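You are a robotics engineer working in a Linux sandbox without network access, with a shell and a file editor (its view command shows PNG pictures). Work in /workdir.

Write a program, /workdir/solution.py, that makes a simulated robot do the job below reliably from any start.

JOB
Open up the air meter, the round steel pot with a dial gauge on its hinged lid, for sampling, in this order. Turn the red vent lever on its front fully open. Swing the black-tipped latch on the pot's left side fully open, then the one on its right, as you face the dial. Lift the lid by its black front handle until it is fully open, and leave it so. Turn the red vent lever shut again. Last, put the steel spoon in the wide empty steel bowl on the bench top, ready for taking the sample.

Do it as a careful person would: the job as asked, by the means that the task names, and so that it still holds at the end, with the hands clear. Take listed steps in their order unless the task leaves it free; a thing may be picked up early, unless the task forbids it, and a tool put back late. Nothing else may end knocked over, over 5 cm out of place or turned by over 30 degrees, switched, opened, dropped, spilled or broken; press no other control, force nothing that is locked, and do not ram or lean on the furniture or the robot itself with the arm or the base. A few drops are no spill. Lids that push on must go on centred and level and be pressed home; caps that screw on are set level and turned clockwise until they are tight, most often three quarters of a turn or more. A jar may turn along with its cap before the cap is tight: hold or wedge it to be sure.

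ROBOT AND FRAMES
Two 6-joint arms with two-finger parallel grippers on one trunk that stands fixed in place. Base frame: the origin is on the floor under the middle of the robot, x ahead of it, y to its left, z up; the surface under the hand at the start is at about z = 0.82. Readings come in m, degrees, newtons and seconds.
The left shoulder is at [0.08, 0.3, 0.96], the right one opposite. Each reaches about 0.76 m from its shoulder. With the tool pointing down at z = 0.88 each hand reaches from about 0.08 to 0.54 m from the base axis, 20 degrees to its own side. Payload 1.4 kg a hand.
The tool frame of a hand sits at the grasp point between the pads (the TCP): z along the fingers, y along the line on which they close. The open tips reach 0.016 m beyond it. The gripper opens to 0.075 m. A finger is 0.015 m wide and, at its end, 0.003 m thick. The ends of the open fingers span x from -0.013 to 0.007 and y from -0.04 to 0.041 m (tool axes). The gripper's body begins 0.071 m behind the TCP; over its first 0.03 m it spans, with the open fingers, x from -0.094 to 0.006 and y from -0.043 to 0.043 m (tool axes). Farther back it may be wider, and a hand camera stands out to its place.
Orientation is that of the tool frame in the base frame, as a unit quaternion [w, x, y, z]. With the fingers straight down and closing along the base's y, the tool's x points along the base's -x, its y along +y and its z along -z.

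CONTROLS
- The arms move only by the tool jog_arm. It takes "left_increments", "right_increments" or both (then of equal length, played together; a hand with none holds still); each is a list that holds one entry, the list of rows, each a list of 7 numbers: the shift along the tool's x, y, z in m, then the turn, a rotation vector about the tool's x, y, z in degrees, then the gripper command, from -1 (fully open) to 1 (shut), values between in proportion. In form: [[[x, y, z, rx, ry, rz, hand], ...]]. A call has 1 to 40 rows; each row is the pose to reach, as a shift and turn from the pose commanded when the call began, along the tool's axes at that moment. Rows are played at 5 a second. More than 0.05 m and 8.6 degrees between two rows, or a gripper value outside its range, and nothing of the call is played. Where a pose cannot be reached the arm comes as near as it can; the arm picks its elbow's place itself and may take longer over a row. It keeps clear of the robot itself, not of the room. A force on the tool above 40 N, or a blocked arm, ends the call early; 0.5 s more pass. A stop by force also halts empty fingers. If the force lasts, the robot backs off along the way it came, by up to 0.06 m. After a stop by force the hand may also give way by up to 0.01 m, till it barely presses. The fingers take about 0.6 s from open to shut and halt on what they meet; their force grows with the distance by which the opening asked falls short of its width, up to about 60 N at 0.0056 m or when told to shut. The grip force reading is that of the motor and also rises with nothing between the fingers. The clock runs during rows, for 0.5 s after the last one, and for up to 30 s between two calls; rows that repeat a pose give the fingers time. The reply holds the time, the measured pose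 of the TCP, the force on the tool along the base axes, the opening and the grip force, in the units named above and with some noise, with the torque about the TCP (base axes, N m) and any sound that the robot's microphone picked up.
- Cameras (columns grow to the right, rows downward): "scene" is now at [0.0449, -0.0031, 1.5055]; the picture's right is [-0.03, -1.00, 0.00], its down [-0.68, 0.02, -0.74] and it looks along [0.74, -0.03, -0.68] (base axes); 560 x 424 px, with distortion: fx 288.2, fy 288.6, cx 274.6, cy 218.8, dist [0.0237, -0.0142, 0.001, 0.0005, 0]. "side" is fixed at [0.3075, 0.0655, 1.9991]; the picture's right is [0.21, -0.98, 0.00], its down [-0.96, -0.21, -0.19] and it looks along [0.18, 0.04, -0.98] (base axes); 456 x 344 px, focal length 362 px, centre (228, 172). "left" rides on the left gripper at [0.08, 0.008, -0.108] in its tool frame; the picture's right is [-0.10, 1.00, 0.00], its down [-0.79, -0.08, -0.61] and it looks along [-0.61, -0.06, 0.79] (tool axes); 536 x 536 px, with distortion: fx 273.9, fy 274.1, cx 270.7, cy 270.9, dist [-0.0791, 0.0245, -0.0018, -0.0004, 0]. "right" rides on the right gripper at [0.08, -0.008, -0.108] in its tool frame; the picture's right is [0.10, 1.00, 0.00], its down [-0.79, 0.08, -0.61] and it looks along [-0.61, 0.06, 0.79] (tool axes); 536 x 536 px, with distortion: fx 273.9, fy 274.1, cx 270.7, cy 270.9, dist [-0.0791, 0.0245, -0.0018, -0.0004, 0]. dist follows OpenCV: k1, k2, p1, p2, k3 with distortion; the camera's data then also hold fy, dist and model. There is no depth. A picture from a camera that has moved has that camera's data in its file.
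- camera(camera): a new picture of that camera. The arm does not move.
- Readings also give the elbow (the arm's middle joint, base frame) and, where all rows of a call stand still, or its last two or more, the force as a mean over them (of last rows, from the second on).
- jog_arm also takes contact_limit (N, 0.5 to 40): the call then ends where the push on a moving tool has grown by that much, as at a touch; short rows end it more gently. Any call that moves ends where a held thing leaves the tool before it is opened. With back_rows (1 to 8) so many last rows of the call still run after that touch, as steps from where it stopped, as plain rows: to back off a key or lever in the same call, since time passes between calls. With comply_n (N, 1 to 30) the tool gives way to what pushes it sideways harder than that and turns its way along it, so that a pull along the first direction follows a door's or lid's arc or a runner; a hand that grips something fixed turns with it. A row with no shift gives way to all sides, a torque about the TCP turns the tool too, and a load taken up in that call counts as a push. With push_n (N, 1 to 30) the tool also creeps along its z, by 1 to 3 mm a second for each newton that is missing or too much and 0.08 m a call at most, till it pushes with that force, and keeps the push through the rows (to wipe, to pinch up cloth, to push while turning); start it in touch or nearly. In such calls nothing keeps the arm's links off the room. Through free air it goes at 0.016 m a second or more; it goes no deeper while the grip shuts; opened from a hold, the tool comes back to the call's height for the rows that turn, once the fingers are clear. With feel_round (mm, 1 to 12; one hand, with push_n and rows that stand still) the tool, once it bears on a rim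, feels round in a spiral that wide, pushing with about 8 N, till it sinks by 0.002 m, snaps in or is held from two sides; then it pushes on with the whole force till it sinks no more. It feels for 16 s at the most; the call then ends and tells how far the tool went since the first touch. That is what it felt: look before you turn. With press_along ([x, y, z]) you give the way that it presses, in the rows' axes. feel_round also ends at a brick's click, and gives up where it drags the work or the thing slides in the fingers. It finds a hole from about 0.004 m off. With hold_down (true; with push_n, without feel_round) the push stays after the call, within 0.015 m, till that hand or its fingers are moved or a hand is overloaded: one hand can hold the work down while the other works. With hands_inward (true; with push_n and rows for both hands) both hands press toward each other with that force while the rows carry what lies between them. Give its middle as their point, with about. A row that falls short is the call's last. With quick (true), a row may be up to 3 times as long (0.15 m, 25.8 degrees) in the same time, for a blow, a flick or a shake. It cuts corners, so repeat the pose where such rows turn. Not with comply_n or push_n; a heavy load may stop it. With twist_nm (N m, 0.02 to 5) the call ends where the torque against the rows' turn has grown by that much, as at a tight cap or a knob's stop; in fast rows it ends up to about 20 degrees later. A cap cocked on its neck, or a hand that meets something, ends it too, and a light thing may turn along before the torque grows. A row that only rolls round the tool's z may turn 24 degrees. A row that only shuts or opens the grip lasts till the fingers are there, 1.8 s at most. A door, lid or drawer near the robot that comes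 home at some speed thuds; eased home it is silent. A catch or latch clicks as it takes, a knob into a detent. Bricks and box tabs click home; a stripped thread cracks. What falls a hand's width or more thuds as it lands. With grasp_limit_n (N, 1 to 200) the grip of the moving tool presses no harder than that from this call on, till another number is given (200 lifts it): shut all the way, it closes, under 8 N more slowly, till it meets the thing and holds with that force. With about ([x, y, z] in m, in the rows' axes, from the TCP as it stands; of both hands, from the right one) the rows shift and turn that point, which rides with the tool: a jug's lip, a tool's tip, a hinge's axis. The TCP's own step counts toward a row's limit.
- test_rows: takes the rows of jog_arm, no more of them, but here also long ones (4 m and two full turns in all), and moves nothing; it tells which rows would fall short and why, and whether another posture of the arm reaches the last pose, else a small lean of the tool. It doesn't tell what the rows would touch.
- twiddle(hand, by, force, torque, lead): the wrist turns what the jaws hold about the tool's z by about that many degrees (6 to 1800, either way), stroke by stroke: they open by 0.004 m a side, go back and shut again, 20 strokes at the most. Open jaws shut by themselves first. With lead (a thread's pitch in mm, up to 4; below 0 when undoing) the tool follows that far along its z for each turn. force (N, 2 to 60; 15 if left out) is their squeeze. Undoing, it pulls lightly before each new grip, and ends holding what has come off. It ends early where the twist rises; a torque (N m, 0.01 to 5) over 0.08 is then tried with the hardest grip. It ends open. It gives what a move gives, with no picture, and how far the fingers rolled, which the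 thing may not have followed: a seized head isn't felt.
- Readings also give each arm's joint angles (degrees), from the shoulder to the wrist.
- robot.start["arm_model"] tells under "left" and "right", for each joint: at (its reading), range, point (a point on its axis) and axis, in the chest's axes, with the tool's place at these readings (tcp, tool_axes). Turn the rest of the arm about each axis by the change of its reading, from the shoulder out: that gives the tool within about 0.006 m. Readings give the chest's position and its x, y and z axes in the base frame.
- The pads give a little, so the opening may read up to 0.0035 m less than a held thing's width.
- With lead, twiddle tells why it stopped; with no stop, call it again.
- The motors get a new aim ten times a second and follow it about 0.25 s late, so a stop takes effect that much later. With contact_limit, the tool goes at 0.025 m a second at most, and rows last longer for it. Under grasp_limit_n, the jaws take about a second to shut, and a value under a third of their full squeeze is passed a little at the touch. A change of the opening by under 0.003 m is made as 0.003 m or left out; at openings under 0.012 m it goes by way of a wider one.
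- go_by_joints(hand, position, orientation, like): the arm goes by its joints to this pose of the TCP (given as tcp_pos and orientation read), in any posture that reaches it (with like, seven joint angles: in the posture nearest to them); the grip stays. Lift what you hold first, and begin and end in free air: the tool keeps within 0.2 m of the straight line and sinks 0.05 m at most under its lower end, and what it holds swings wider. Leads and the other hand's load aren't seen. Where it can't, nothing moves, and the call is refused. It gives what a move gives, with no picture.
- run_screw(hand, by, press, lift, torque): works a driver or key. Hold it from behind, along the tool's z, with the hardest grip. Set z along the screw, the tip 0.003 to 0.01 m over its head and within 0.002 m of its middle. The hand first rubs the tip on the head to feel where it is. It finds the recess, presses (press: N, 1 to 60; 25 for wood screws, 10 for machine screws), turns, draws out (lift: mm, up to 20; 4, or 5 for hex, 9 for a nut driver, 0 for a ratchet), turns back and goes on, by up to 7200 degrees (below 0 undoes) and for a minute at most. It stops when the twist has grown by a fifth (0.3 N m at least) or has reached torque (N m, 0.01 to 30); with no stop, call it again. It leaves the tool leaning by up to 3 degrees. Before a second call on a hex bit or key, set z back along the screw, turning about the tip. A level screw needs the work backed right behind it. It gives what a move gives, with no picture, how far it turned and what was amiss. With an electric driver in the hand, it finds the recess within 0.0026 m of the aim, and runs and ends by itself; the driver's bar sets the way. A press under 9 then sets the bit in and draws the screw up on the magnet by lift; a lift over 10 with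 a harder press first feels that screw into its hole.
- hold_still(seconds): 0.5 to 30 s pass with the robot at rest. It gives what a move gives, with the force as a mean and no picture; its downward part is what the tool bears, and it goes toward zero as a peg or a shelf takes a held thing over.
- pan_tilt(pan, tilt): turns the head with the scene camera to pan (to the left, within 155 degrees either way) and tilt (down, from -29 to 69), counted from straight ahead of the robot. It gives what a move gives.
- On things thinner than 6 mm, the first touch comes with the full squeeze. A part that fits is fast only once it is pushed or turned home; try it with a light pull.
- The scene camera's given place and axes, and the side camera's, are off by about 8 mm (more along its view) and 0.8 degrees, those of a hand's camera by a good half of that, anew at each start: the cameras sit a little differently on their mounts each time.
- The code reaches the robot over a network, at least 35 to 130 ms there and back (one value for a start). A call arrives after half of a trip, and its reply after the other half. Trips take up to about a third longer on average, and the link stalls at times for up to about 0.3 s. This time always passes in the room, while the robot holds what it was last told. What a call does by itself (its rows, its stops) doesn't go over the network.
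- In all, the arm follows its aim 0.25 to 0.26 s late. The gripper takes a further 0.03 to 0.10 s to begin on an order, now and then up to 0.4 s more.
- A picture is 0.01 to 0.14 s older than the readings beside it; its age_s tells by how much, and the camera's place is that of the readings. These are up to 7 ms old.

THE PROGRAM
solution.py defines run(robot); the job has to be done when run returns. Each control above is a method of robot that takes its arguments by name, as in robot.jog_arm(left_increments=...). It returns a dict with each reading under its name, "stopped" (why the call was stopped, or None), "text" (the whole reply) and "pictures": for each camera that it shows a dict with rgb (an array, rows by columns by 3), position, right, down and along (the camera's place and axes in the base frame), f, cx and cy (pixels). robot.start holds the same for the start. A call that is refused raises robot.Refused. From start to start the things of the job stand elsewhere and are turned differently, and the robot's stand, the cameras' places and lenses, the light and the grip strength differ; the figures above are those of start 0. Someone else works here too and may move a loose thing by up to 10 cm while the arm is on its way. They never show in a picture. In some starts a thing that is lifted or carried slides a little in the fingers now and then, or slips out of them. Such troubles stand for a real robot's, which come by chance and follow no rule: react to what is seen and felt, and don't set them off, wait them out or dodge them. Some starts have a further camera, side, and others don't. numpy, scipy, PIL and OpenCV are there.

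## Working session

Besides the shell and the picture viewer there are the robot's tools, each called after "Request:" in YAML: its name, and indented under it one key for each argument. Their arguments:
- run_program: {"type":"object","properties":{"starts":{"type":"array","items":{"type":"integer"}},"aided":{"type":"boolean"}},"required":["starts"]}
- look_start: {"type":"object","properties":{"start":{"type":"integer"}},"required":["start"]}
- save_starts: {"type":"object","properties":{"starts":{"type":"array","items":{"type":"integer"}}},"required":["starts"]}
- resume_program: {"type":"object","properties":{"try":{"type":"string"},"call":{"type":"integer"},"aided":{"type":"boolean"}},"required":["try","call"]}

Start 0 reads:
time: 0.0
left_tcp_pos: [0.3064, 0.2991, 0.8849]
left_orientation: [0.003, 0.003, 1.0, -0.003]
left_wrist_force: [-0.2, -0.8, 0.0]
left_moment: [0.0, 0.03, -0.02]
left_finger_gap: 0.0751
left_grip_force: 0.0
left_joint angles: [0.0, 7.8, 0.0, 118.3, 53.5, 89.6, -0.3]
left_elbow: [0.1161, 0.3, 1.2221]
right_tcp_pos: [0.3965, -0.2972, 0.884]
right_orientation: [-0.001, -0.005, 1.0, 0.004]
right_wrist_force: [-0.6, 0.1, 1.0]
right_moment: [0.02, 0.02, 0.0]
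right_finger_gap: 0.0751
right_grip_force: 0.1
right_joint angles: [0.3, 26.8, 0.0, 93.4, 59.9, 89.6, -0.3]
right_elbow: [0.199, -0.2989, 1.196]
chest position: [-0.0001, -0.0, 0.9599]
chest axes: [[1.0, 0.0, 0.0], [0.0, 1.0, 0.0], [0.0, 0.0, 1.0]]
head pan, tilt: [-2.0, 42.5]
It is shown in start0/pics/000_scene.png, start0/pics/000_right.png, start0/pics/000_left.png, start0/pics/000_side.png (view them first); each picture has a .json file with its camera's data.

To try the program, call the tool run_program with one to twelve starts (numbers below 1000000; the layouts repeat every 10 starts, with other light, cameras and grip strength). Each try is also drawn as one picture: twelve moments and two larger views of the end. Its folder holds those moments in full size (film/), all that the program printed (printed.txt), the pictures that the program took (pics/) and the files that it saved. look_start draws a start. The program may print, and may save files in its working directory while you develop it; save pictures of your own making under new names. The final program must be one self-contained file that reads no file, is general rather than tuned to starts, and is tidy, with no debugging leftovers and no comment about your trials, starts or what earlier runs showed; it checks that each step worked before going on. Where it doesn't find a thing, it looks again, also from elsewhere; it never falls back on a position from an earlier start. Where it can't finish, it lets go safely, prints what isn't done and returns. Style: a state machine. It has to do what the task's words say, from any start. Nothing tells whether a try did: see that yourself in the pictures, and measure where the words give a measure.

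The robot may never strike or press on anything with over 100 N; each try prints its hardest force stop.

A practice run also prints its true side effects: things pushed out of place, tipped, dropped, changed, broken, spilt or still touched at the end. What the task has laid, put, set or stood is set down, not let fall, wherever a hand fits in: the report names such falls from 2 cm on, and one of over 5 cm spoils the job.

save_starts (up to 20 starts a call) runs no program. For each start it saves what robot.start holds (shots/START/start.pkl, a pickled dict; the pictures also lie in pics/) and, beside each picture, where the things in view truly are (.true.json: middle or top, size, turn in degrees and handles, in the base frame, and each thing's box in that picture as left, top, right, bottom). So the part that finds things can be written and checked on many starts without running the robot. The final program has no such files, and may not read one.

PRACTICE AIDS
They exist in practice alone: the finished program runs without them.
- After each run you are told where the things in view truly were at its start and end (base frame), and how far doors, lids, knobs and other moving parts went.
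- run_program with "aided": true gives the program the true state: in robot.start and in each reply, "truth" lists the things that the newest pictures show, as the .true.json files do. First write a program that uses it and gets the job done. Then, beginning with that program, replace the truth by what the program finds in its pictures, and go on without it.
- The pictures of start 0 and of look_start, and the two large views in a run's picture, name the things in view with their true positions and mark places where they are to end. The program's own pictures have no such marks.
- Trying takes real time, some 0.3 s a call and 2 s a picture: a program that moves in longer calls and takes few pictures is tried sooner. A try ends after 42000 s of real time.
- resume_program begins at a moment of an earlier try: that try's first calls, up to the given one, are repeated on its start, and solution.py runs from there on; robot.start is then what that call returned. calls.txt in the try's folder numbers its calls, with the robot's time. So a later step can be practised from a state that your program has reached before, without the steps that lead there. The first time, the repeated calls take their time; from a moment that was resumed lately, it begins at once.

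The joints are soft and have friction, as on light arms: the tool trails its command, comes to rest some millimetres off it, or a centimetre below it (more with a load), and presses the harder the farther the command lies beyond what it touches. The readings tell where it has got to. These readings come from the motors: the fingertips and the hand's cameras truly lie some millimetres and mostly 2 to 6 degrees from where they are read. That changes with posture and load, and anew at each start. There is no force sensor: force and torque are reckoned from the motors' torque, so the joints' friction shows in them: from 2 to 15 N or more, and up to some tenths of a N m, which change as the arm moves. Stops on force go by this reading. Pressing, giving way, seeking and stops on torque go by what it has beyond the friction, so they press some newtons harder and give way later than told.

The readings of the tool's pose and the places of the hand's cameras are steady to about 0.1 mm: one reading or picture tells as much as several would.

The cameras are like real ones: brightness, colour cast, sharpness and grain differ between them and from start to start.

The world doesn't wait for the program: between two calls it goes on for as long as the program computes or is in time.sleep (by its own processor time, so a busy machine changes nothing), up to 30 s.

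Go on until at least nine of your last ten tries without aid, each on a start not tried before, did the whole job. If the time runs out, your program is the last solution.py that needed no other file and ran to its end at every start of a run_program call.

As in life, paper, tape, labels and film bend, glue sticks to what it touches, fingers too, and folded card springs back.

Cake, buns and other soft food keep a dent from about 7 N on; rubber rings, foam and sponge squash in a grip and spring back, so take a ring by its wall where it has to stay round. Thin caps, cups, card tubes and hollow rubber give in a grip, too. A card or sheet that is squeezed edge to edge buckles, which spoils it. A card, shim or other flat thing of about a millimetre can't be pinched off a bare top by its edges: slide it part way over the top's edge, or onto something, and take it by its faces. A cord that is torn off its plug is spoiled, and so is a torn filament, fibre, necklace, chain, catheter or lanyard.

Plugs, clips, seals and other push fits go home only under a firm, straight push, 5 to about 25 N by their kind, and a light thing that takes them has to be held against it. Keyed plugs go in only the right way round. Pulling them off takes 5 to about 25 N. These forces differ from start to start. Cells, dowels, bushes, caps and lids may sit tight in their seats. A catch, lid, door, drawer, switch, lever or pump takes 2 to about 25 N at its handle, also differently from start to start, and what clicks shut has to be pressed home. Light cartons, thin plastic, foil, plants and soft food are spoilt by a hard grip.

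View /workdir/start0/pics/000_scene.png

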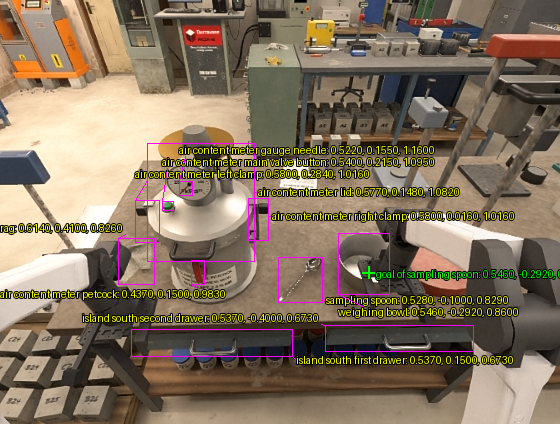

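View /workdir/start0/pics/000_right.png

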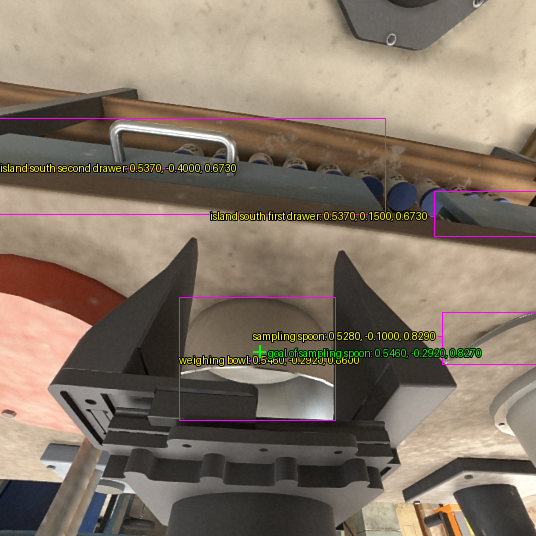

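View /workdir/start0/pics/000_left.png

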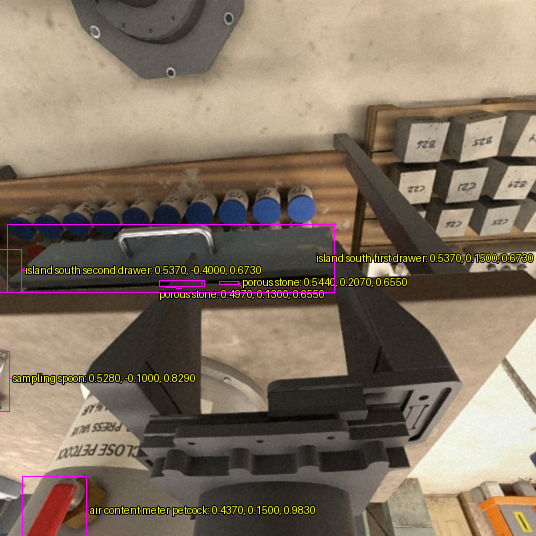

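View /workdir/start0/pics/000_side.png

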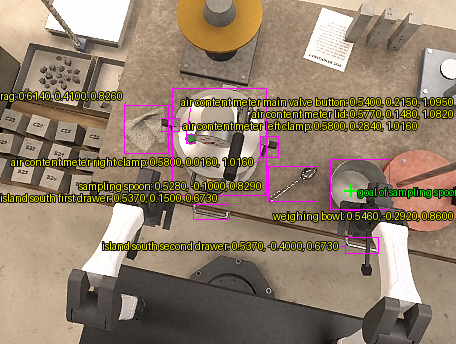

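```bash
cd /workdir; ls -laR . | head -50; for f in start0/pics/*.json; do echo $f; cat $f; echo; done; nproc; free -g; python3 -V; pip list 2>/dev/null
```

```text
.:
total 16
drwxr-xr-x  4 agent agent 4096 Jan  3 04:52 .
drwxr-xr-x 22 root  root  4096 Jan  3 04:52 ..
drwxr-xr-x  2 agent agent 4096 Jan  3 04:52 pics
drwxr-xr-x  3 agent agent 4096 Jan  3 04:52 start0

./pics:
total 8
drwxr-xr-x 2 agent agent 4096 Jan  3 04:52 .
drwxr-xr-x 4 agent agent 4096 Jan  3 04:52 ..

./start0:
total 12
drwxr-xr-x 3 agent agent 4096 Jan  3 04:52 .
drwxr-xr-x 4 agent agent 4096 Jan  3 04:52 ..
drwxr-xr-x 2 agent agent 4096 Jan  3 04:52 pics

./start0/pics:
total 1516
drwxr-xr-x 2 agent agent   4096 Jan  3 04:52 .
drwxr-xr-x 3 agent agent   4096 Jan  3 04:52 ..
-rw-r--r-- 1 agent agent    280 Jan  1  1970 000_left.json
-rw-r--r-- 1 agent agent 440031 Jan  1  1970 000_left.png
-rw-r--r-- 1 agent agent    276 Jan  1  1970 000_right.json
-rw-r--r-- 1 agent agent 389011 Jan  1  1970 000_right.png
-rw-r--r-- 1 agent agent    277 Jan  1  1970 000_scene.json
-rw-r--r-- 1 agent agent 395245 Jan  1  1970 000_scene.png
-rw-r--r-- 1 agent agent    194 Jan  1  1970 000_side.json
-rw-r--r-- 1 agent agent 298561 Jan  1  1970 000_side.png
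start0/pics/000_left.json
{"position": [0.2264, 0.3075, 0.9917], "right": [0.1037, 0.9946, -0.0056], "down": [0.7829, -0.0781, 0.6172], "along": [0.6134, -0.0683, -0.7867], "f": 273.9, "cx": 270.7, "cy": 270.9, "fy": 274.1, "dist": [-0.0791, 0.0245, -0.0018, -0.0004, 0], "model": "radial", "age_s": 0.103}
start0/pics/000_right.json
{"position": [0.317, -0.3065, 0.9922], "right": [-0.1064, 0.9943, 0.0069], "down": [0.7866, 0.08, 0.6123], "along": [0.6082, 0.0705, -0.7907], "f": 273.9, "cx": 270.7, "cy": 270.9, "fy": 274.1, "dist": [-0.0791, 0.0245, -0.0018, -0.0004, 0], "model": "radial", "age_s": 0.079}
start0/pics/000_scene.json
{"position": [0.0449, -0.0031, 1.5055], "right": [-0.0341, -0.9994, 0.0], "down": [-0.6758, 0.0231, -0.7368], "along": [0.7363, -0.0251, -0.6762], "f": 288.2, "cx": 274.6, "cy": 218.8, "fy": 288.6, "dist": [0.0237, -0.0142, 0.001, 0.0005, 0], "model": "radial", "age_s": 0.075}
start0/pics/000_side.json
{"position": [0.3075, 0.0655, 1.9991], "right": [0.2106, -0.9776, 0.0], "down": [-0.9607, -0.207, -0.1851], "along": [0.181, 0.039, -0.9827], "f": 362.2, "cx": 228.0, "cy": 172.0, "age_s": 0.09}
2
               total        used        free      shared  buff/cache   available
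Mem:               3           0           3           0           0           3
Swap:              0           0           0
Python 3.13.15
```

Request:
save_starts:
  starts: [0,1,2,3,4,5,6,7,8,9,10,11,12,13,14,15,16,17,18,19]

```text
shots/0: start.pkl, pics/000_scene.true.json, pics/000_right.true.json, pics/000_left.true.json, pics/000_side.true.json
shots/1: start.pkl, pics/000_scene.true.json, pics/000_right.true.json, pics/000_left.true.json, pics/000_side.true.json
shots/2: start.pkl, pics/000_scene.true.json, pics/000_right.true.json, pics/000_left.true.json, pics/000_side.true.json
shots/3: start.pkl, pics/000_scene.true.json, pics/000_right.true.json, pics/000_left.true.json, pics/000_side.true.json
shots/4: start.pkl, pics/000_scene.true.json, pics/000_right.true.json, pics/000_left.true.json, pics/000_side.true.json
shots/5: start.pkl, pics/000_scene.true.json, pics/000_right.true.json, pics/000_left.true.json, pics/000_side.true.json
shots/6: start.pkl, pics/000_scene.true.json, pics/000_right.true.json, pics/000_left.true.json, pics/000_side.true.json
shots/7: start.pkl, pics/000_scene.true.json, pics/000_right.true.json, pics/000_left.true.json, pics/000_side.true.json
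shots/8: start.pkl, pics/000_scene.true.json, pics/000_right.true.json, pics/000_left.true.json, pics/000_side.true.json
shots/9: start.pkl, pics/000_scene.true.json, pics/000_right.true.json, pics/000_left.true.json, pics/000_side.true.json
shots/10: start.pkl, pics/000_scene.true.json, pics/000_right.true.json, pics/000_left.true.json, pics/000_side.true.json
shots/11: start.pkl, pics/000_scene.true.json, pics/000_right.true.json, pics/000_left.true.json, pics/000_side.true.json
shots/12: start.pkl, pics/000_scene.true.json, pics/000_right.true.json, pics/000_left.true.json, pics/000_side.true.json
shots/13: start.pkl, pics/000_scene.true.json, pics/000_right.true.json, pics/000_left.true.json, pics/000_side.true.json
shots/14: start.pkl, pics/000_scene.true.json, pics/000_right.true.json, pics/000_left.true.json, pics/000_side.true.json
shots/15: start.pkl, pics/000_scene.true.json, pics/000_right.true.json, pics/000_left.true.json, pics/000_side.true.json
shots/16: start.pkl, pics/000_scene.true.json, pics/000_right.true.json, pics/000_left.true.json, pics/000_side.true.json
shots/17: start.pkl, pics/000_scene.true.json, pics/000_right.true.json, pics/000_left.true.json, pics/000_side.true.json
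shots/18: start.pkl, pics/000_scene.true.json, pics/000_right.true.json, pics/000_left.true.json, pics/000_side.true.json
shots/19: start.pkl, pics/000_scene.true.json, pics/000_right.true.json, pics/000_left.true.json, pics/000_side.true.json
```

```bash
cd /workdir; ls -R shots | head -40; python3 -c "
import numpy, scipy, cv2, PIL
print(numpy.__version__, scipy.__version__, cv2.__version__, PIL.__version__)
"; python3 -c "import matplotlib; print(matplotlib.__version__)"; python3 -c "import torch"; python3 -c "import sklearn"; python3 -c "import numba"; which gcc g++ cc
```

```text
shots:
0
1
10
11
12
13
14
15
16
17
18
19
2
3
4
5
6
7
8
9

shots/0:
pics
start.pkl

shots/0/pics:
000_left.json
000_left.png
000_left.true.json
000_right.json
000_right.png
000_right.true.json
000_scene.json
000_scene.png
000_scene.true.json
000_side.json
000_side.png
000_side.true.json

2.3.5 1.16.1 4.12.0 12.3.0Traceback (most recent call last):
  File "<string>", line 1, in <module>
    import matplotlib; print(matplotlib.__version__)
    ^^^^^^^^^^^^^^^^^
ModuleNotFoundError: No module named 'matplotlib'
Traceback (most recent call last):
  File "<string>", line 1, in <module>
    import torch
ModuleNotFoundError: No module named 'torch'
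Traceback (most recent call last):
  File "<string>", line 1, in <module>
    import sklearn
ModuleNotFoundError: No module named 'sklearn'
Traceback (most recent call last):
  File "<string>", line 1, in <module>
    import numba
ModuleNotFoundError: No module named 'numba'
which: no gcc in (/usr/local/sbin:/usr/local/bin:/usr/sbin:/usr/bin:/sbin:/bin)
which: no g++ in (/usr/local/sbin:/usr/local/bin:/usr/sbin:/usr/bin:/sbin:/bin)
which: no cc in (/usr/local/sbin:/usr/local/bin:/usr/sbin:/usr/bin:/sbin:/bin)
```

```bash
cd /workdir; cat shots/0/pics/000_scene.true.json | python3 -m json.tool --compact; python3 -c "
import pickle
d=pickle.load(open('shots/0/start.pkl','rb'))
for k,v in d.items():
    if k=='pictures':
        for c,p in v.items(): print(c,{a:(b if a!='rgb' else b.shape) for a,b in p.items()})
    else: print(k,repr(v))
"
```

```text
{"time_s":0.0,"things":[{"name":"air content meter petcock","centre":[0.437,0.15,0.983],"handles":[[0.436,0.15,1.005]],"moves":"turns","axis":[1.0,0.0,0.0],"pivot":[0.47,0.15,0.955],"now":0.0,"shut_open":[0.0,90.0],"box":[191,260,204,284]},{"name":"air content meter left clamp","centre":[0.58,0.284,1.016],"handles":[[0.58,0.3,1.048]],"moves":"turns","axis":[-1.0,0.0,0.0],"pivot":[0.58,0.268,0.95],"now":0.0,"shut_open":[0.0,60.0],"box":[135,200,159,242]},{"name":"air content meter right clamp","centre":[0.58,0.016,1.016],"handles":[[0.58,0.0,1.048]],"moves":"turns","axis":[1.0,0.0,0.0],"pivot":[0.58,0.032,0.95],"now":0.0,"shut_open":[0.0,60.0],"box":[248,198,268,240]},{"name":"air content meter lid","centre":[0.577,0.148,1.082],"handles":[[0.422,0.15,1.053]],"moves":"turns","axis":[0.0,1.0,0.0],"pivot":[0.713,0.15,1.055],"now":-0.0,"shut_open":[0.0,80.0],"box":[147,143,254,261]},{"name":"sampling spoon","centre":[0.528,-0.1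,0.829],"size":[0.189,0.039,0.018],"yaw":-44.0,"tilt":0,"foot_top_z":[0.82,0.838],"handles":[[0.509,-0.082,0.828]],"box":[278,257,322,302]},{"name":"weighing bowl","centre":[0.546,-0.292,0.86],"size":[0.18,0.171,0.081],"yaw":170.0,"tilt":0,"foot_top_z":[0.82,0.901],"box":[338,233,389,294]},{"name":"island south second drawer","centre":[0.537,-0.4,0.673],"handles":[[0.382,-0.4,0.695]],"moves":"slides","axis":[-1.0,0.0,0.0],"now":0.0,"shut_open":[0.0,0.26],"box":[325,325,473,351]},{"name":"air content meter main valve button","centre":[0.54,0.215,1.095],"handles":[[0.54,0.215,1.099]],"moves":"slides","axis":[0.0,0.0,-1.0],"now":-0.0,"shut_open":[0.0,0.004],"box":[162,201,173,210]},{"name":"rag","centre":[0.614,0.41,0.826],"corners":[[0.706,0.376,0.821],[0.621,0.489,0.827],[0.527,0.397,0.821],[0.576,0.335,0.821]],"top_z":0.845,"own_corners":[[0.607,0.46,0.821],[0.527,0.397,0.821],[0.576,0.335,0.821],[0.706,0.376,0.821]],"lies_open":0.68,"box":[118,238,154,284]},{"name":"porous stone","centre":[0.497,0.13,0.655],"size":[0.072,0.072,0.012],"yaw":-131.0,"tilt":0,"foot_top_z":[0.649,0.661]},{"name":"porous stone","centre":[0.544,0.207,0.655],"size":[0.072,0.072,0.012],"yaw":-23.0,"tilt":0,"foot_top_z":[0.649,0.661]},{"name":"island south first drawer","centre":[0.537,0.15,0.673],"handles":[[0.382,0.15,0.695]],"moves":"slides","axis":[-1.0,0.0,0.0],"now":0.0,"shut_open":[0.0,0.26],"box":[131,329,292,356]},{"name":"air content meter gauge needle","centre":[0.522,0.155,1.16],"moves":"turns","axis":[1.0,0.0,0.0],"pivot":[0.525,0.15,1.165],"now":-0.0,"shut_open":[0.0,270.0],"box":[179,181,192,195]}]}
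stopped None
text 'time: 0.0\nleft_tcp_pos: [0.3064, 0.2991, 0.8849]\nleft_orientation: [0.003, 0.003, 1.0, -0.003]\nleft_wrist_force: [-0.2, -0.8, 0.0]\nleft_moment: [0.0, 0.03, -0.02]\nleft_finger_gap: 0.0751\nleft_grip_force: 0.0\nleft_joint angles: [0.0, 7.8, 0.0, 118.3, 53.5, 89.6, -0.3]\nleft_elbow: [0.1161, 0.3, 1.2221]\nright_tcp_pos: [0.3965, -0.2972, 0.884]\nright_orientation: [-0.001, -0.005, 1.0, 0.004]\nright_wrist_force: [-0.6, 0.1, 1.0]\nright_moment: [0.02, 0.02, 0.0]\nright_finger_gap: 0.0751\nright_grip_force: 0.1\nright_joint angles: [0.3, 26.8, 0.0, 93.4, 59.9, 89.6, -0.3]\nright_elbow: [0.199, -0.2989, 1.196]\nchest position: [-0.0001, -0.0, 0.9599]\nchest axes: [[1.0, 0.0, 0.0], [0.0, 1.0, 0.0], [0.0, 0.0, 1.0]]\nhead pan, tilt: [-2.0, 42.5]'
time 0.0
left_tcp_pos [0.3064, 0.2991, 0.8849]
left_orientation [0.003, 0.003, 1.0, -0.003]
left_wrist_force [-0.2, -0.8, 0.0]
left_moment [0.0, 0.03, -0.02]
left_finger_gap 0.0751
left_grip_force 0.0
left_joint angles [0.0, 7.8, 0.0, 118.3, 53.5, 89.6, -0.3]
left_elbow [0.1161, 0.3, 1.2221]
right_tcp_pos [0.3965, -0.2972, 0.884]
right_orientation [-0.001, -0.005, 1.0, 0.004]
right_wrist_force [-0.6, 0.1, 1.0]
right_moment [0.02, 0.02, 0.0]
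right_finger_gap 0.0751
right_grip_force 0.1
right_joint angles [0.3, 26.8, 0.0, 93.4, 59.9, 89.6, -0.3]
right_elbow [0.199, -0.2989, 1.196]
chest position [-0.0001, -0.0, 0.9599]
chest axes [[1.0, 0.0, 0.0], [0.0, 1.0, 0.0], [0.0, 0.0, 1.0]]
head pan, tilt [-2.0, 42.5]
scene {'position': array([ 0.0449, -0.0031,  1.5055]), 'right': array([-0.0341, -0.9994,  0.    ]), 'down': array([-0.6758,  0.0231, -0.7368]), 'along': array([ 0.7363, -0.0251, -0.6762]), 'f': 288.2, 'cx': 274.6, 'cy': 218.8, 'fy': 288.6, 'dist': array([ 0.0237, -0.0142,  0.001 ,  0.0005,  0.    ]), 'model': 'radial', 'age_s': 0.075, 'rgb': (424, 560, 3)}
right {'position': array([ 0.317 , -0.3065,  0.9922]), 'right': array([-0.1064,  0.9943,  0.0069]), 'down': array([0.7866, 0.08  , 0.6123]), 'along': array([ 0.6082,  0.0705, -0.7907]), 'f': 273.9, 'cx': 270.7, 'cy': 270.9, 'fy': 274.1, 'dist': array([-0.0791,  0.0245, -0.0018, -0.0004,  0.    ]), 'model': 'radial', 'age_s': 0.079, 'rgb': (536, 536, 3)}
left {'position': array([0.2264, 0.3075, 0.9917]), 'right': array([ 0.1037,  0.9946, -0.0056]), 'down': array([ 0.7829, -0.0781,  0.6172]), 'along': array([ 0.6134, -0.0683, -0.7867]), 'f': 273.9, 'cx': 270.7, 'cy': 270.9, 'fy': 274.1, 'dist': array([-0.0791,  0.0245, -0.0018, -0.0004,  0.    ]), 'model': 'radial', 'age_s': 0.103, 'rgb': (536, 536, 3)}
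side {'position': array([0.3075, 0.0655, 1.9991]), 'right': array([ 0.2106, -0.9776,  0.    ]), 'down': array([-0.9607, -0.207 , -0.1851]), 'along': array([ 0.181 ,  0.039 , -0.9827]), 'f': 362.2, 'cx': 228.0, 'cy': 172.0, 'age_s': 0.09, 'rgb': (344, 456, 3)}
arm_model {'left': {'at': [0.02, 7.84, 0.0, 118.34, 53.51, 89.63, -0.29], 'range': [[-148.0, 173.0], [-88.0, 118.0], [0.0, 0.0], [2.0, 175.0], [-88.0, 88.0], [2.0, 178.0], [-118.0, 118.0]], 'point': [[0.06, 0.3, -0.0409], [0.08, 0.3, 0.0], [0.08, 0.3, 0.0], [0.116, 0.3, 0.2615], [0.3492, 0.2999, 0.1653], [0.3891, 0.2999, 0.0915], [0.3498, 0.2997, 0.056]], 'axis': [[0.0, 0.0, -1.0], [0.0003, 1.0, 0.0], [0.0, 0.0, 0.0], [0.0003, 1.0, 0.0], [0.0003, 1.0, 0.0], [1.0, -0.0003, 0.0053], [-0.0053, 0.0065, 1.0]], 'slides': [False, False, False, False, False, False, False], 'tcp': [0.3065, 0.2991, -0.0752], 'tool_axes': [[-1.0, 0.0053, -0.0053], [0.0054, 1.0, -0.0064], [0.0053, -0.0065, -1.0]]}, 'right': {'at': [0.3, 26.79, 0.0, 93.4, 59.88, 89.62, -0.26], 'range': [[-148.0, 173.0], [-88.0, 118.0], [0.0, 0.0], [2.0, 175.0], [-88.0, 88.0], [2.0, 178.0], [-118.0, 118.0]], 'point': [[0.06, -0.3, -0.0409], [0.08, -0.2999, 0.0], [0.08, -0.2999, 0.0], [0.199, -0.2992, 0.2357], [0.4409, -0.298, 0.1643], [0.4803, -0.2978, 0.0903], [0.4408, -0.2978, 0.055]], 'axis': [[0.0, 0.0, 1.0], [-0.0052, 1.0, 0.0], [0.0, 0.0, 0.0], [-0.0052, 1.0, 0.0], [-0.0052, 1.0, 0.0], [-1.0, -0.0052, 0.0012], [-0.0012, 0.0067, -1.0]], 'slides': [False, False, False, False, False, False, False], 'tcp': [0.3966, -0.2973, -0.0759], 'tool_axes': [[-1.0, -0.0099, 0.0011], [-0.0098, 0.9999, 0.0067], [-0.0012, 0.0067, -1.0]]}}
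```

```bash
cd /workdir; mkdir -p dev tmp; cat > dev/mont.py <<'E'
import sys, cv2, numpy as np
def mont(imgs, cols, out, scale=1.0, labels=None):
    ims=[]
    for i,im in enumerate(imgs):
        if isinstance(im,str): im=cv2.imread(im)
        im=cv2.resize(im,None,fx=scale,fy=scale,interpolation=cv2.INTER_CUBIC if scale>1 else cv2.INTER_AREA)
        if labels is not None: cv2.putText(im,str(labels[i]),(4,16),0,0.55,(0,255,255),2)
        ims.append(im)
    h=max(i.shape[0] for i in ims); w=max(i.shape[1] for i in ims)
    rows=(len(ims)+cols-1)//cols
    M=np.zeros((rows*h,cols*w,3),np.uint8)
    for k,im in enumerate(ims):
        M[k//cols*h:k//cols*h+im.shape[0],k%cols*w:k%cols*w+im.shape[1]]=im
    cv2.imwrite(out,M)
if __name__=='__main__':
    out=sys.argv[1]; cols=int(sys.argv[2]); sc=float(sys.argv[3])
    mont(sys.argv[4:],cols,out,sc,['/'.join(a.split('/')[-3:]).replace('/pics','').replace('.png','') for a in sys.argv[4:]])
E
python3 dev/mont.py tmp/m.png 3 1 shots/{0,1,2,3,4,5,6,7,8}/pics/000_scene.png;python3 dev/mont.py tmp/m2.png 3 1 shots/{9,10,11,12,13,14,15,16,17}/pics/000_scene.png
```

```text
(no output)
```

View /workdir/tmp/m.png

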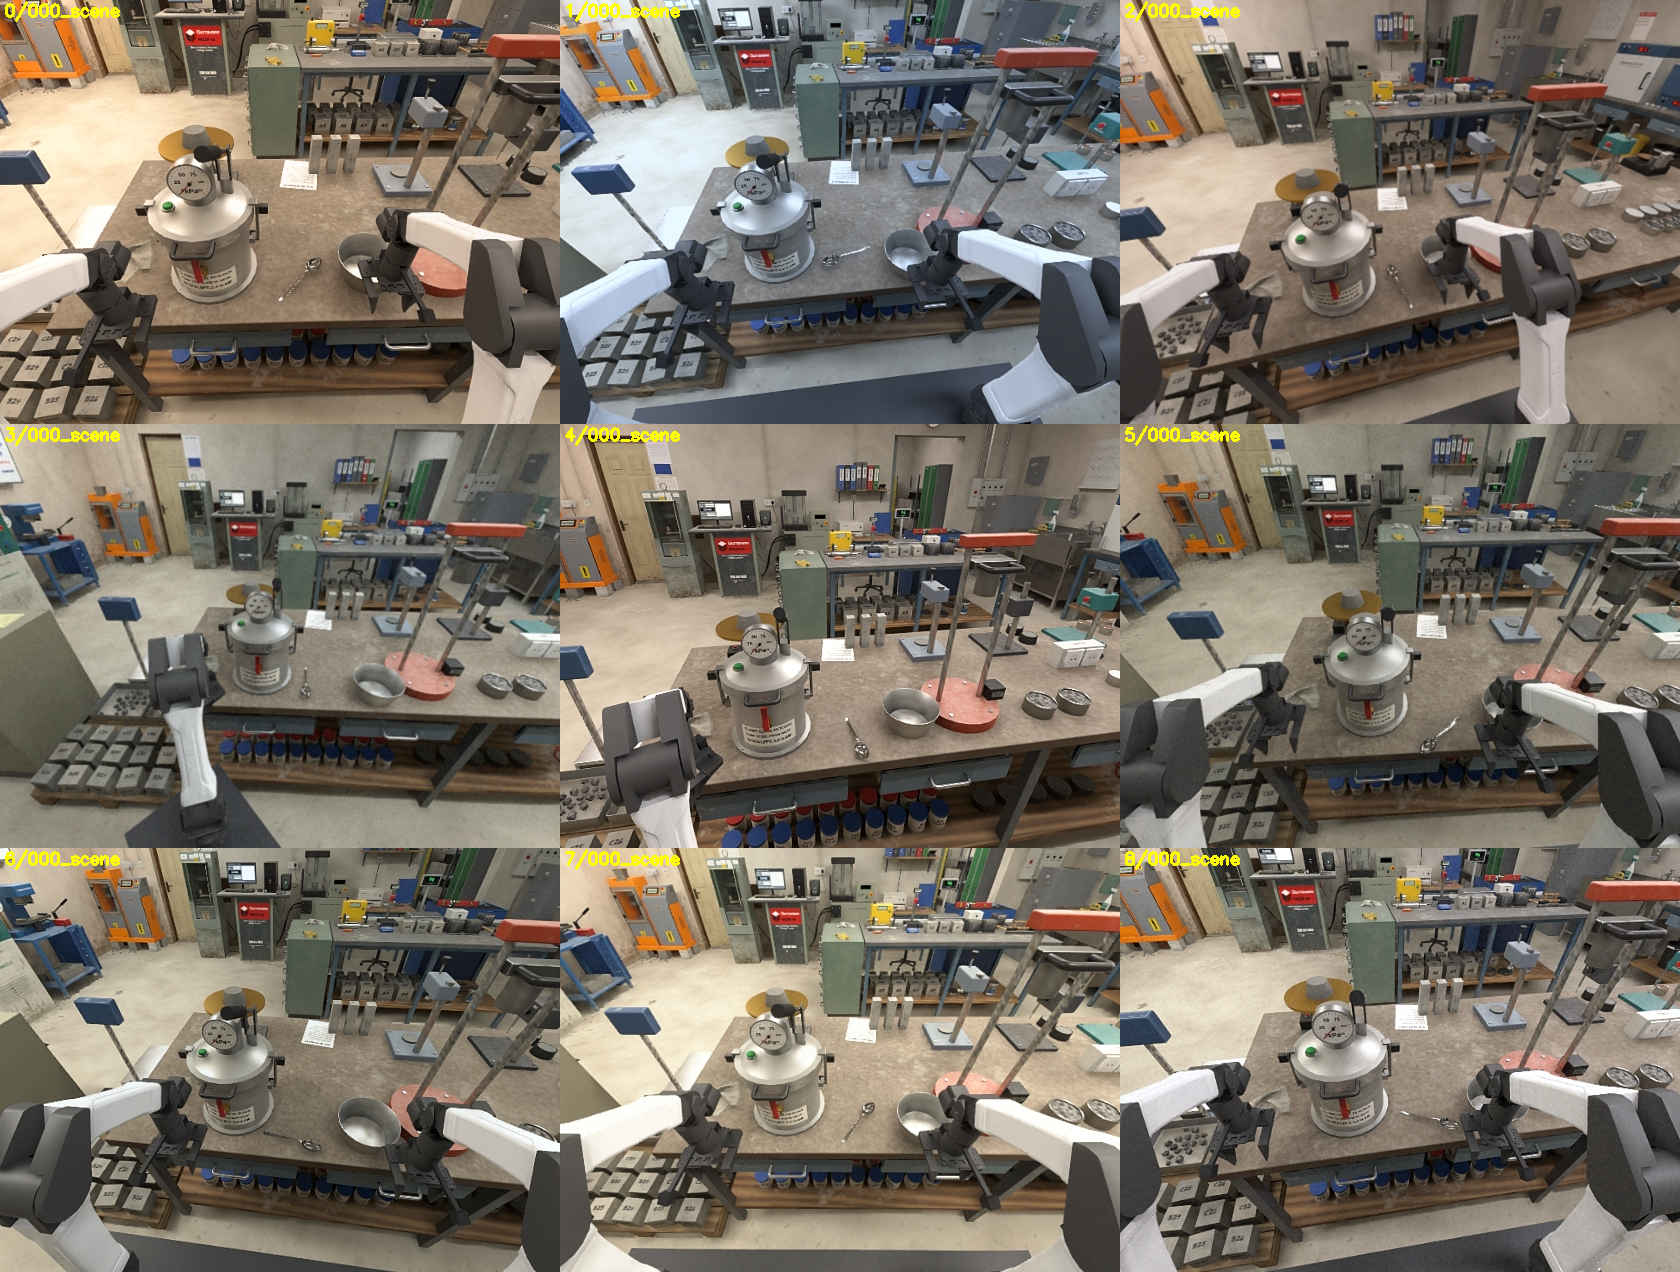

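View /workdir/tmp/m2.png

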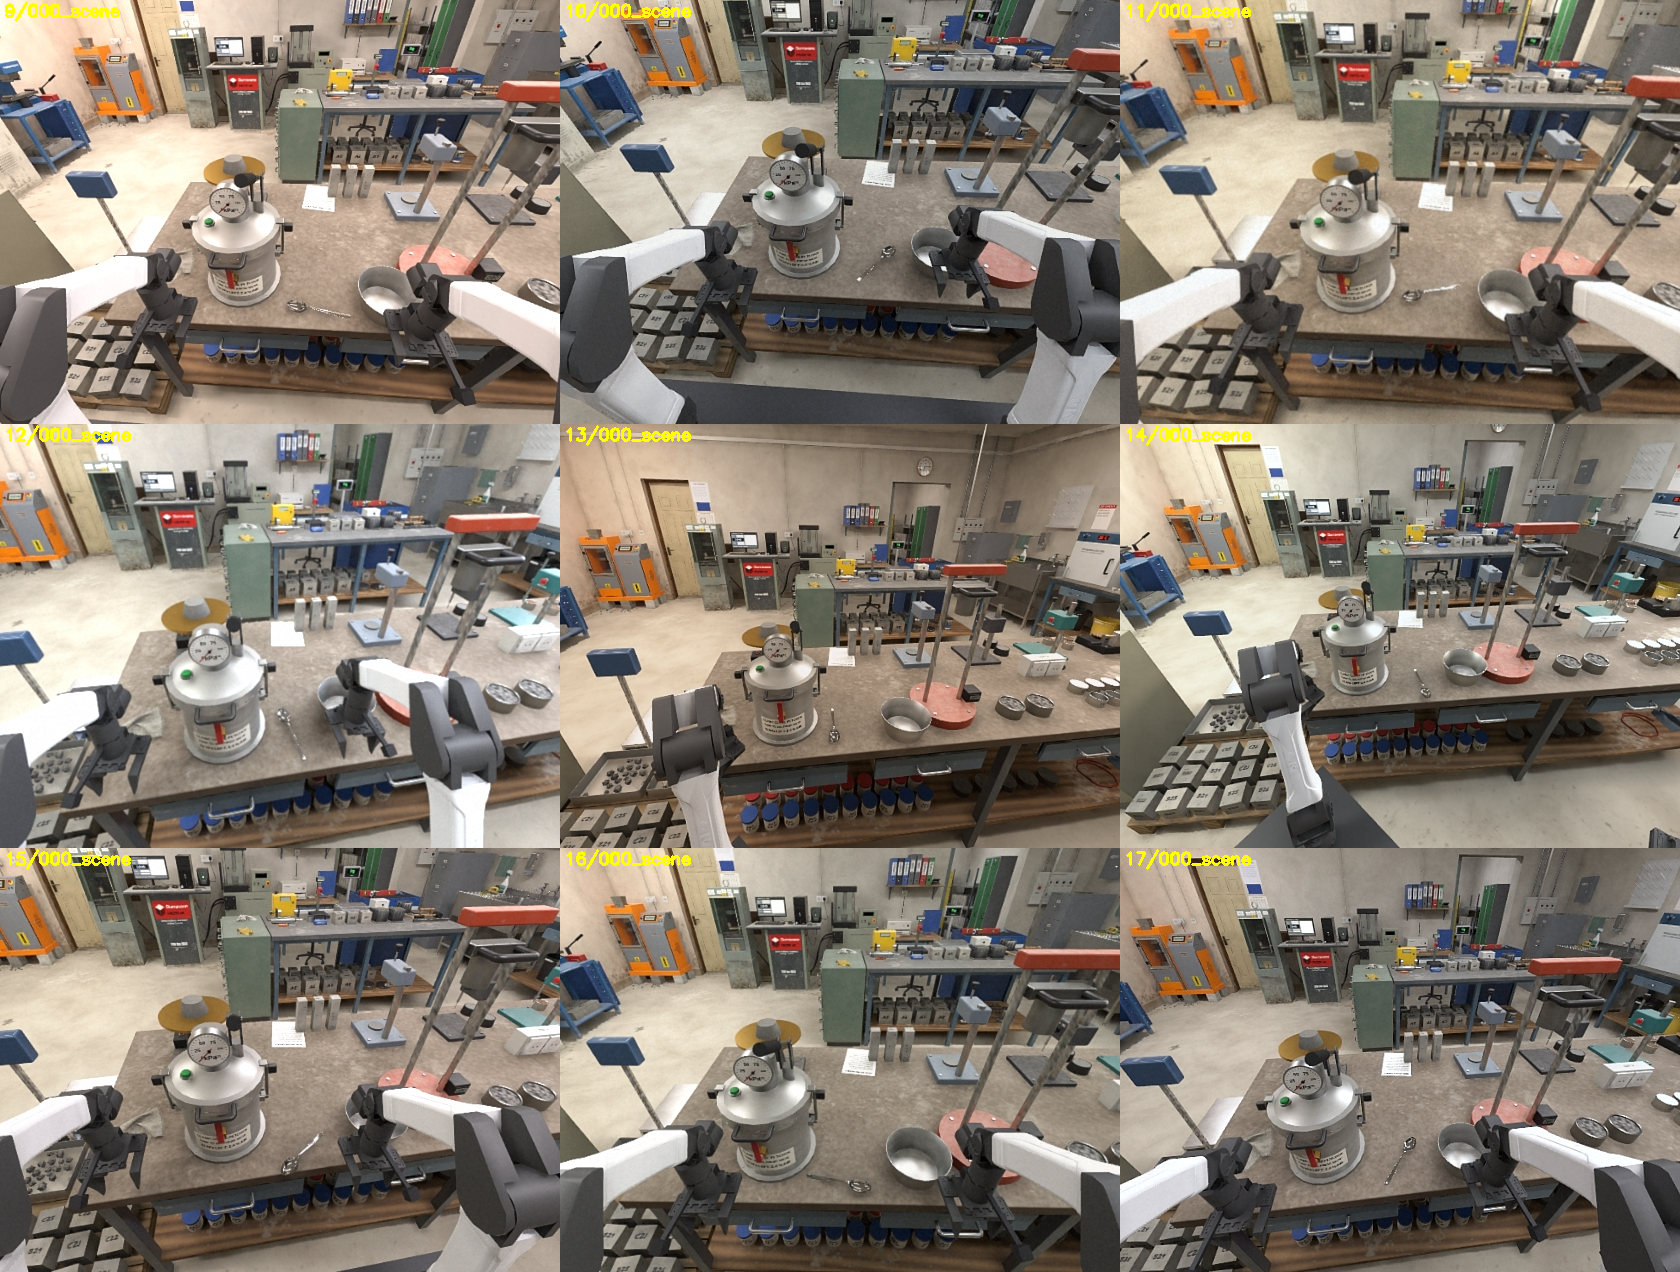

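```bash
cd /workdir; cat > dev/tab.py <<'E'
import pickle, json, glob, numpy as np,sys
np.set_printoptions(precision=3,suppress=True,linewidth=200)
for s in range(20):
    d=pickle.load(open(f'shots/{s}/start.pkl','rb'))
    T={}
    for f in glob.glob(f'shots/{s}/pics/*.true.json'):
        for t in json.load(open(f))['things']: T[t['name']]=t
    p=T['air content meter petcock']; l=T['air content meter left clamp']; r=T['air content meter right clamp']
    c=(np.array(l['pivot'])+r['pivot'])/2
    yaw=np.degrees(np.arctan2(p['axis'][1],p['axis'][0]))
    sp=T['sampling spoon']; b=T.get('weighing bowl')
    sc=d['pictures']['scene']
    R=np.array([[p['axis'][0],p['axis'][1],0],[-p['axis'][1],p['axis'][0],0],[0,0,1]])
    print(s,'meter',c,round(yaw,1),'spoon',sp['centre'],sp['yaw'],sp['size'],'bowl',b and (b['centre'],b['size']), 'rel',R@(sp['centre']-c), b and R@(b['centre']-c))
    print('    cam',sc['position'],sc['f'],sc['rgb'].shape,d['head pan, tilt'],'side' in d['pictures'] and d['pictures']['side']['position'],'L',d['left_tcp_pos'],'R',d['right_tcp_pos'],d['chest position'], d['pictures']['left']['f'],d['pictures']['left']['rgb'].shape)
E
python3 dev/tab.py
```

```text
0 meter [0.58 0.15 0.95] 0.0 spoon [0.528, -0.1, 0.829] -44.0 [0.189, 0.039, 0.018] bowl ([0.546, -0.292, 0.86], [0.18, 0.171, 0.081]) rel [-0.052 -0.25  -0.121] [-0.034 -0.442 -0.09 ]
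    cam [ 0.045 -0.003  1.506] 288.2 (424, 560, 3) [-2.0, 42.5] [0.307 0.066 1.999] L [0.3064, 0.2991, 0.8849] R [0.3965, -0.2972, 0.884] [-0.0001, -0.0, 0.9599] 273.9 (536, 536, 3)
1 meter [0.58 0.15 0.95] 0.0 spoon [0.539, -0.089, 0.829] 109.0 [0.189, 0.039, 0.018] bowl ([0.487, -0.295, 0.86], [0.18, 0.171, 0.081]) rel [-0.041 -0.239 -0.121] [-0.093 -0.445 -0.09 ]
    cam [ 0.042 -0.008  1.501] 229.8 (424, 560, 3) [-5.5, 45.4] [0.302 0.051 1.97 ] L [0.3029, 0.298, 0.8913] R [0.3052, -0.2999, 0.8842] [-0.0, 0.0, 0.96] 273.9 (536, 536, 3)
2 meter [0.58 0.05 0.95] 0.0 spoon [0.522, -0.15, 0.829] 10.0 [0.189, 0.039, 0.018] bowl ([0.578, -0.337, 0.86], [0.18, 0.171, 0.081]) rel [-0.058 -0.2   -0.121] [-0.002 -0.387 -0.09 ]
    cam [ 0.045 -0.024  1.513] 231.0 (424, 560, 3) [-14.6, 38.1] [ 0.442 -0.345  1.981] L [0.3993, 0.2969, 0.8849] R [0.3991, -0.3001, 0.8844] [0.0002, -0.0, 0.9601] 273.9 (536, 536, 3)
3 meter [0.516 0.657 0.95 ] 45.0 spoon [0.614, 0.497, 0.829] -139.0 [0.189, 0.039, 0.018] bowl ([0.765, 0.277, 0.86], [0.18, 0.171, 0.081]) rel [-0.045 -0.183 -0.121] [-0.094 -0.447 -0.09 ]
    cam [0.019 0.071 1.517] 239.2 (424, 560, 3) [47.7, 35.4] [0.135 0.104 2.084] L [0.1901, 0.626, 0.8901] R [0.397, -0.2995, 0.8839] [-0.0, 0.0, 0.96] 273.9 (536, 536, 3)
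4 meter [0.516 0.657 0.95 ] 45.0 spoon [0.643, 0.419, 0.829] -128.0 [0.189, 0.039, 0.018] bowl ([0.801, 0.31, 0.86], [0.18, 0.171, 0.081]) rel [-0.08  -0.259 -0.121] [-0.045 -0.449 -0.09 ]
    cam [0.035 0.059 1.53 ] 302.2 (424, 560, 3) [35.8, 28.1] [0.006 0.126 2.043] L [0.1906, 0.6261, 0.8903] R [0.3964, -0.2984, 0.884] [-0.0, -0.0002, 0.96] 273.9 (536, 536, 3)
5 meter [0.58 0.05 0.95] 0.0 spoon [0.453, -0.171, 0.829] 129.0 [0.189, 0.039, 0.018] bowl ([0.502, -0.398, 0.86], [0.18, 0.171, 0.081]) rel [-0.127 -0.221 -0.121] [-0.078 -0.448 -0.09 ]
    cam [ 0.048 -0.005  1.512] 236.8 (424, 560, 3) [-3.1, 38.3] [0.378 0.323 2.282] L [0.3971, 0.2973, 0.8857] R [0.3075, -0.2987, 0.8846] [-0.0001, 0.0001, 0.96] 273.9 (536, 536, 3)
6 meter [0.58 0.2  0.95] 0.0 spoon [0.459, 0.004, 0.829] -104.0 [0.189, 0.039, 0.018] bowl ([0.51, -0.223, 0.86], [0.18, 0.171, 0.081]) rel [-0.121 -0.196 -0.121] [-0.07  -0.423 -0.09 ]
    cam [0.044 0.011 1.505] 242.8 (424, 560, 3) [7.2, 43.0] [ 0.432 -0.253  1.939] L [0.308, 0.2978, 0.8855] R [0.3085, -0.2989, 0.8845] [0.0003, -0.0002, 0.9601] 273.9 (536, 536, 3)
7 meter [0.58 0.15 0.95] 0.0 spoon [0.508, -0.091, 0.829] -37.0 [0.189, 0.039, 0.018] bowl ([0.487, -0.295, 0.86], [0.18, 0.171, 0.081]) rel [-0.072 -0.241 -0.121] [-0.093 -0.445 -0.09 ]
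    cam [ 0.044 -0.     1.504] 231.7 (424, 560, 3) [0.0, 43.5] [-0.09  -0.052  2.227] L [0.3057, 0.2979, 0.8845] R [0.3056, -0.2979, 0.8843] [0.0001, -0.0001, 0.9601] 273.9 (536, 536, 3)
8 meter [0.58 0.05 0.95] 0.0 spoon [0.484, -0.192, 0.829] -117.0 [0.189, 0.039, 0.018] bowl ([0.487, -0.395, 0.86], [0.18, 0.171, 0.081]) rel [-0.096 -0.242 -0.121] [-0.093 -0.445 -0.09 ]
    cam [ 0.043 -0.013  1.503] 258.2 (424, 560, 3) [-8.6, 44.1] [ 0.338 -0.041  1.988] L [0.3968, 0.2977, 0.885] R [0.3062, -0.2975, 0.8838] [-0.0, -0.0001, 0.9601] 273.9 (536, 536, 3)
9 meter [0.58 0.15 0.95] 0.0 spoon [0.455, -0.093, 0.829] 83.0 [0.189, 0.039, 0.018] bowl ([0.487, -0.295, 0.86], [0.18, 0.171, 0.081]) rel [-0.125 -0.243 -0.121] [-0.093 -0.445 -0.09 ]
    cam [0.047 0.005 1.51 ] 244.2 (424, 560, 3) [3.1, 39.7] [0.251 0.053 2.317] L [0.3069, 0.2979, 0.8845] R [0.3026, -0.2998, 0.8841] [-0.0, -0.0, 0.9601] 273.9 (536, 536, 3)
10 meter [0.58 0.15 0.95] 0.0 spoon [0.528, -0.1, 0.829] -44.0 [0.189, 0.039, 0.018] bowl ([0.546, -0.292, 0.86], [0.18, 0.171, 0.081]) rel [-0.052 -0.25  -0.121] [-0.034 -0.442 -0.09 ]
    cam [0.043 0.005 1.503] 244.4 (424, 560, 3) [3.1, 44.1] [ 0.397 -0.215  1.986] L [0.3064, 0.2991, 0.8849] R [0.3966, -0.2973, 0.8841] [-0.0001, -0.0, 0.9601] 273.9 (536, 536, 3)
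11 meter [0.58 0.15 0.95] 0.0 spoon [0.539, -0.089, 0.829] 109.0 [0.189, 0.039, 0.018] bowl ([0.487, -0.295, 0.86], [0.18, 0.171, 0.081]) rel [-0.041 -0.239 -0.121] [-0.093 -0.445 -0.09 ]
    cam [0.048 0.004 1.511] 260.2 (424, 560, 3) [2.5, 39.1] [0.393 0.082 1.973] L [0.3027, 0.2981, 0.8912] R [0.3053, -0.2998, 0.884] [-0.0002, -0.0, 0.9601] 273.9 (536, 536, 3)
12 meter [0.58 0.05 0.95] 0.0 spoon [0.522, -0.15, 0.829] 10.0 [0.189, 0.039, 0.018] bowl ([0.578, -0.337, 0.86], [0.18, 0.171, 0.081]) rel [-0.058 -0.2   -0.121] [-0.002 -0.387 -0.09 ]
    cam [ 0.049 -0.017  1.517] 262.9 (424, 560, 3) [-9.9, 35.6] [ 0.014 -0.097  2.298] L [0.3992, 0.297, 0.8849] R [0.3988, -0.3001, 0.8841] [0.0002, 0.0, 0.9601] 273.9 (536, 536, 3)
13 meter [0.516 0.657 0.95 ] 45.0 spoon [0.614, 0.497, 0.829] -139.0 [0.189, 0.039, 0.018] bowl ([0.765, 0.277, 0.86], [0.18, 0.171, 0.081]) rel [-0.045 -0.183 -0.121] [-0.094 -0.447 -0.09 ]
    cam [0.033 0.064 1.533] 252.6 (424, 560, 3) [38.9, 25.9] [0.058 0.104 2.06 ] L [0.1901, 0.626, 0.8902] R [0.397, -0.2995, 0.8839] [-0.0, 0.0, 0.9601] 273.9 (536, 536, 3)
14 meter [0.516 0.657 0.95 ] 45.0 spoon [0.643, 0.419, 0.829] -128.0 [0.189, 0.039, 0.018] bowl ([0.801, 0.31, 0.86], [0.18, 0.171, 0.081]) rel [-0.08  -0.259 -0.121] [-0.045 -0.449 -0.09 ]
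    cam [0.029 0.06  1.517] 229.3 (424, 560, 3) [38.8, 35.2] [0.006 0.136 2.044] L [0.1905, 0.6262, 0.8901] R [0.3967, -0.2984, 0.8839] [0.0001, 0.0, 0.96] 273.9 (536, 536, 3)
15 meter [0.58 0.05 0.95] 0.0 spoon [0.453, -0.171, 0.829] 129.0 [0.189, 0.039, 0.018] bowl ([0.502, -0.398, 0.86], [0.18, 0.171, 0.081]) rel [-0.127 -0.221 -0.121] [-0.078 -0.448 -0.09 ]
    cam [ 0.045 -0.016  1.507] 270.5 (424, 560, 3) [-9.9, 41.4] [ 0.046 -0.081  1.935] L [0.397, 0.2972, 0.886] R [0.3071, -0.2985, 0.8845] [0.0001, 0.0001, 0.9601] 273.9 (536, 536, 3)
16 meter [0.58 0.2  0.95] 0.0 spoon [0.459, 0.004, 0.829] -104.0 [0.189, 0.039, 0.018] bowl ([0.51, -0.223, 0.86], [0.18, 0.171, 0.081]) rel [-0.121 -0.196 -0.121] [-0.07  -0.423 -0.09 ]
    cam [0.05  0.002 1.516] 260.9 (424, 560, 3) [1.0, 36.0] [0.314 0.097 1.984] L [0.3082, 0.2975, 0.8856] R [0.3086, -0.2989, 0.8847] [0.0001, -0.0001, 0.96] 273.9 (536, 536, 3)
17 meter [0.58 0.15 0.95] 0.0 spoon [0.508, -0.091, 0.829] -37.0 [0.189, 0.039, 0.018] bowl ([0.487, -0.295, 0.86], [0.18, 0.171, 0.081]) rel [-0.072 -0.241 -0.121] [-0.093 -0.445 -0.09 ]
    cam [ 0.05  -0.011  1.518] 233.1 (424, 560, 3) [-6.5, 35.1] [ 0.355 -0.269  1.938] L [0.3057, 0.2978, 0.8847] R [0.3051, -0.2978, 0.884] [-0.0, 0.0001, 0.96] 273.9 (536, 536, 3)
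18 meter [0.58 0.05 0.95] 0.0 spoon [0.484, -0.192, 0.829] -117.0 [0.189, 0.039, 0.018] bowl ([0.487, -0.395, 0.86], [0.18, 0.171, 0.081]) rel [-0.096 -0.242 -0.121] [-0.093 -0.445 -0.09 ]
    cam [ 0.047 -0.007  1.509] 236.2 (424, 560, 3) [-4.1, 40.1] [ 0.436 -0.326  1.96 ] L [0.397, 0.2976, 0.8849] R [0.306, -0.2974, 0.8842] [-0.0001, 0.0, 0.96] 273.9 (536, 536, 3)
19 meter [0.58 0.15 0.95] 0.0 spoon [0.455, -0.093, 0.829] 83.0 [0.189, 0.039, 0.018] bowl ([0.487, -0.295, 0.86], [0.18, 0.171, 0.081]) rel [-0.125 -0.243 -0.121] [-0.093 -0.445 -0.09 ]
    cam [0.046 0.005 1.508] 272.7 (424, 560, 3) [3.3, 41.3] [0.312 0.066 1.97 ] L [0.3072, 0.298, 0.8845] R [0.3027, -0.2997, 0.884] [-0.0001, -0.0, 0.9601] 273.9 (536, 536, 3)
```

```bash
cd /workdir; python3 -c "
import cv2,sys
sys.path.insert(0,'dev')
from mont import mont
a=cv2.imread('shots/0/pics/000_scene.png')[130:320,115:290]
b=cv2.imread('shots/4/pics/000_scene.png')[165:355,130:305]
c=cv2.imread('shots/0/pics/000_side.png')[50:240,125:300]
mont([a,b,c],3,'tmp/m.png',3.5)
"; python3 dev/mont.py tmp/m2.png 3 1 shots/{0,2,3,6}/pics/000_left.png shots/{2,6}/pics/000_right.png
```

```text
(no output)
```

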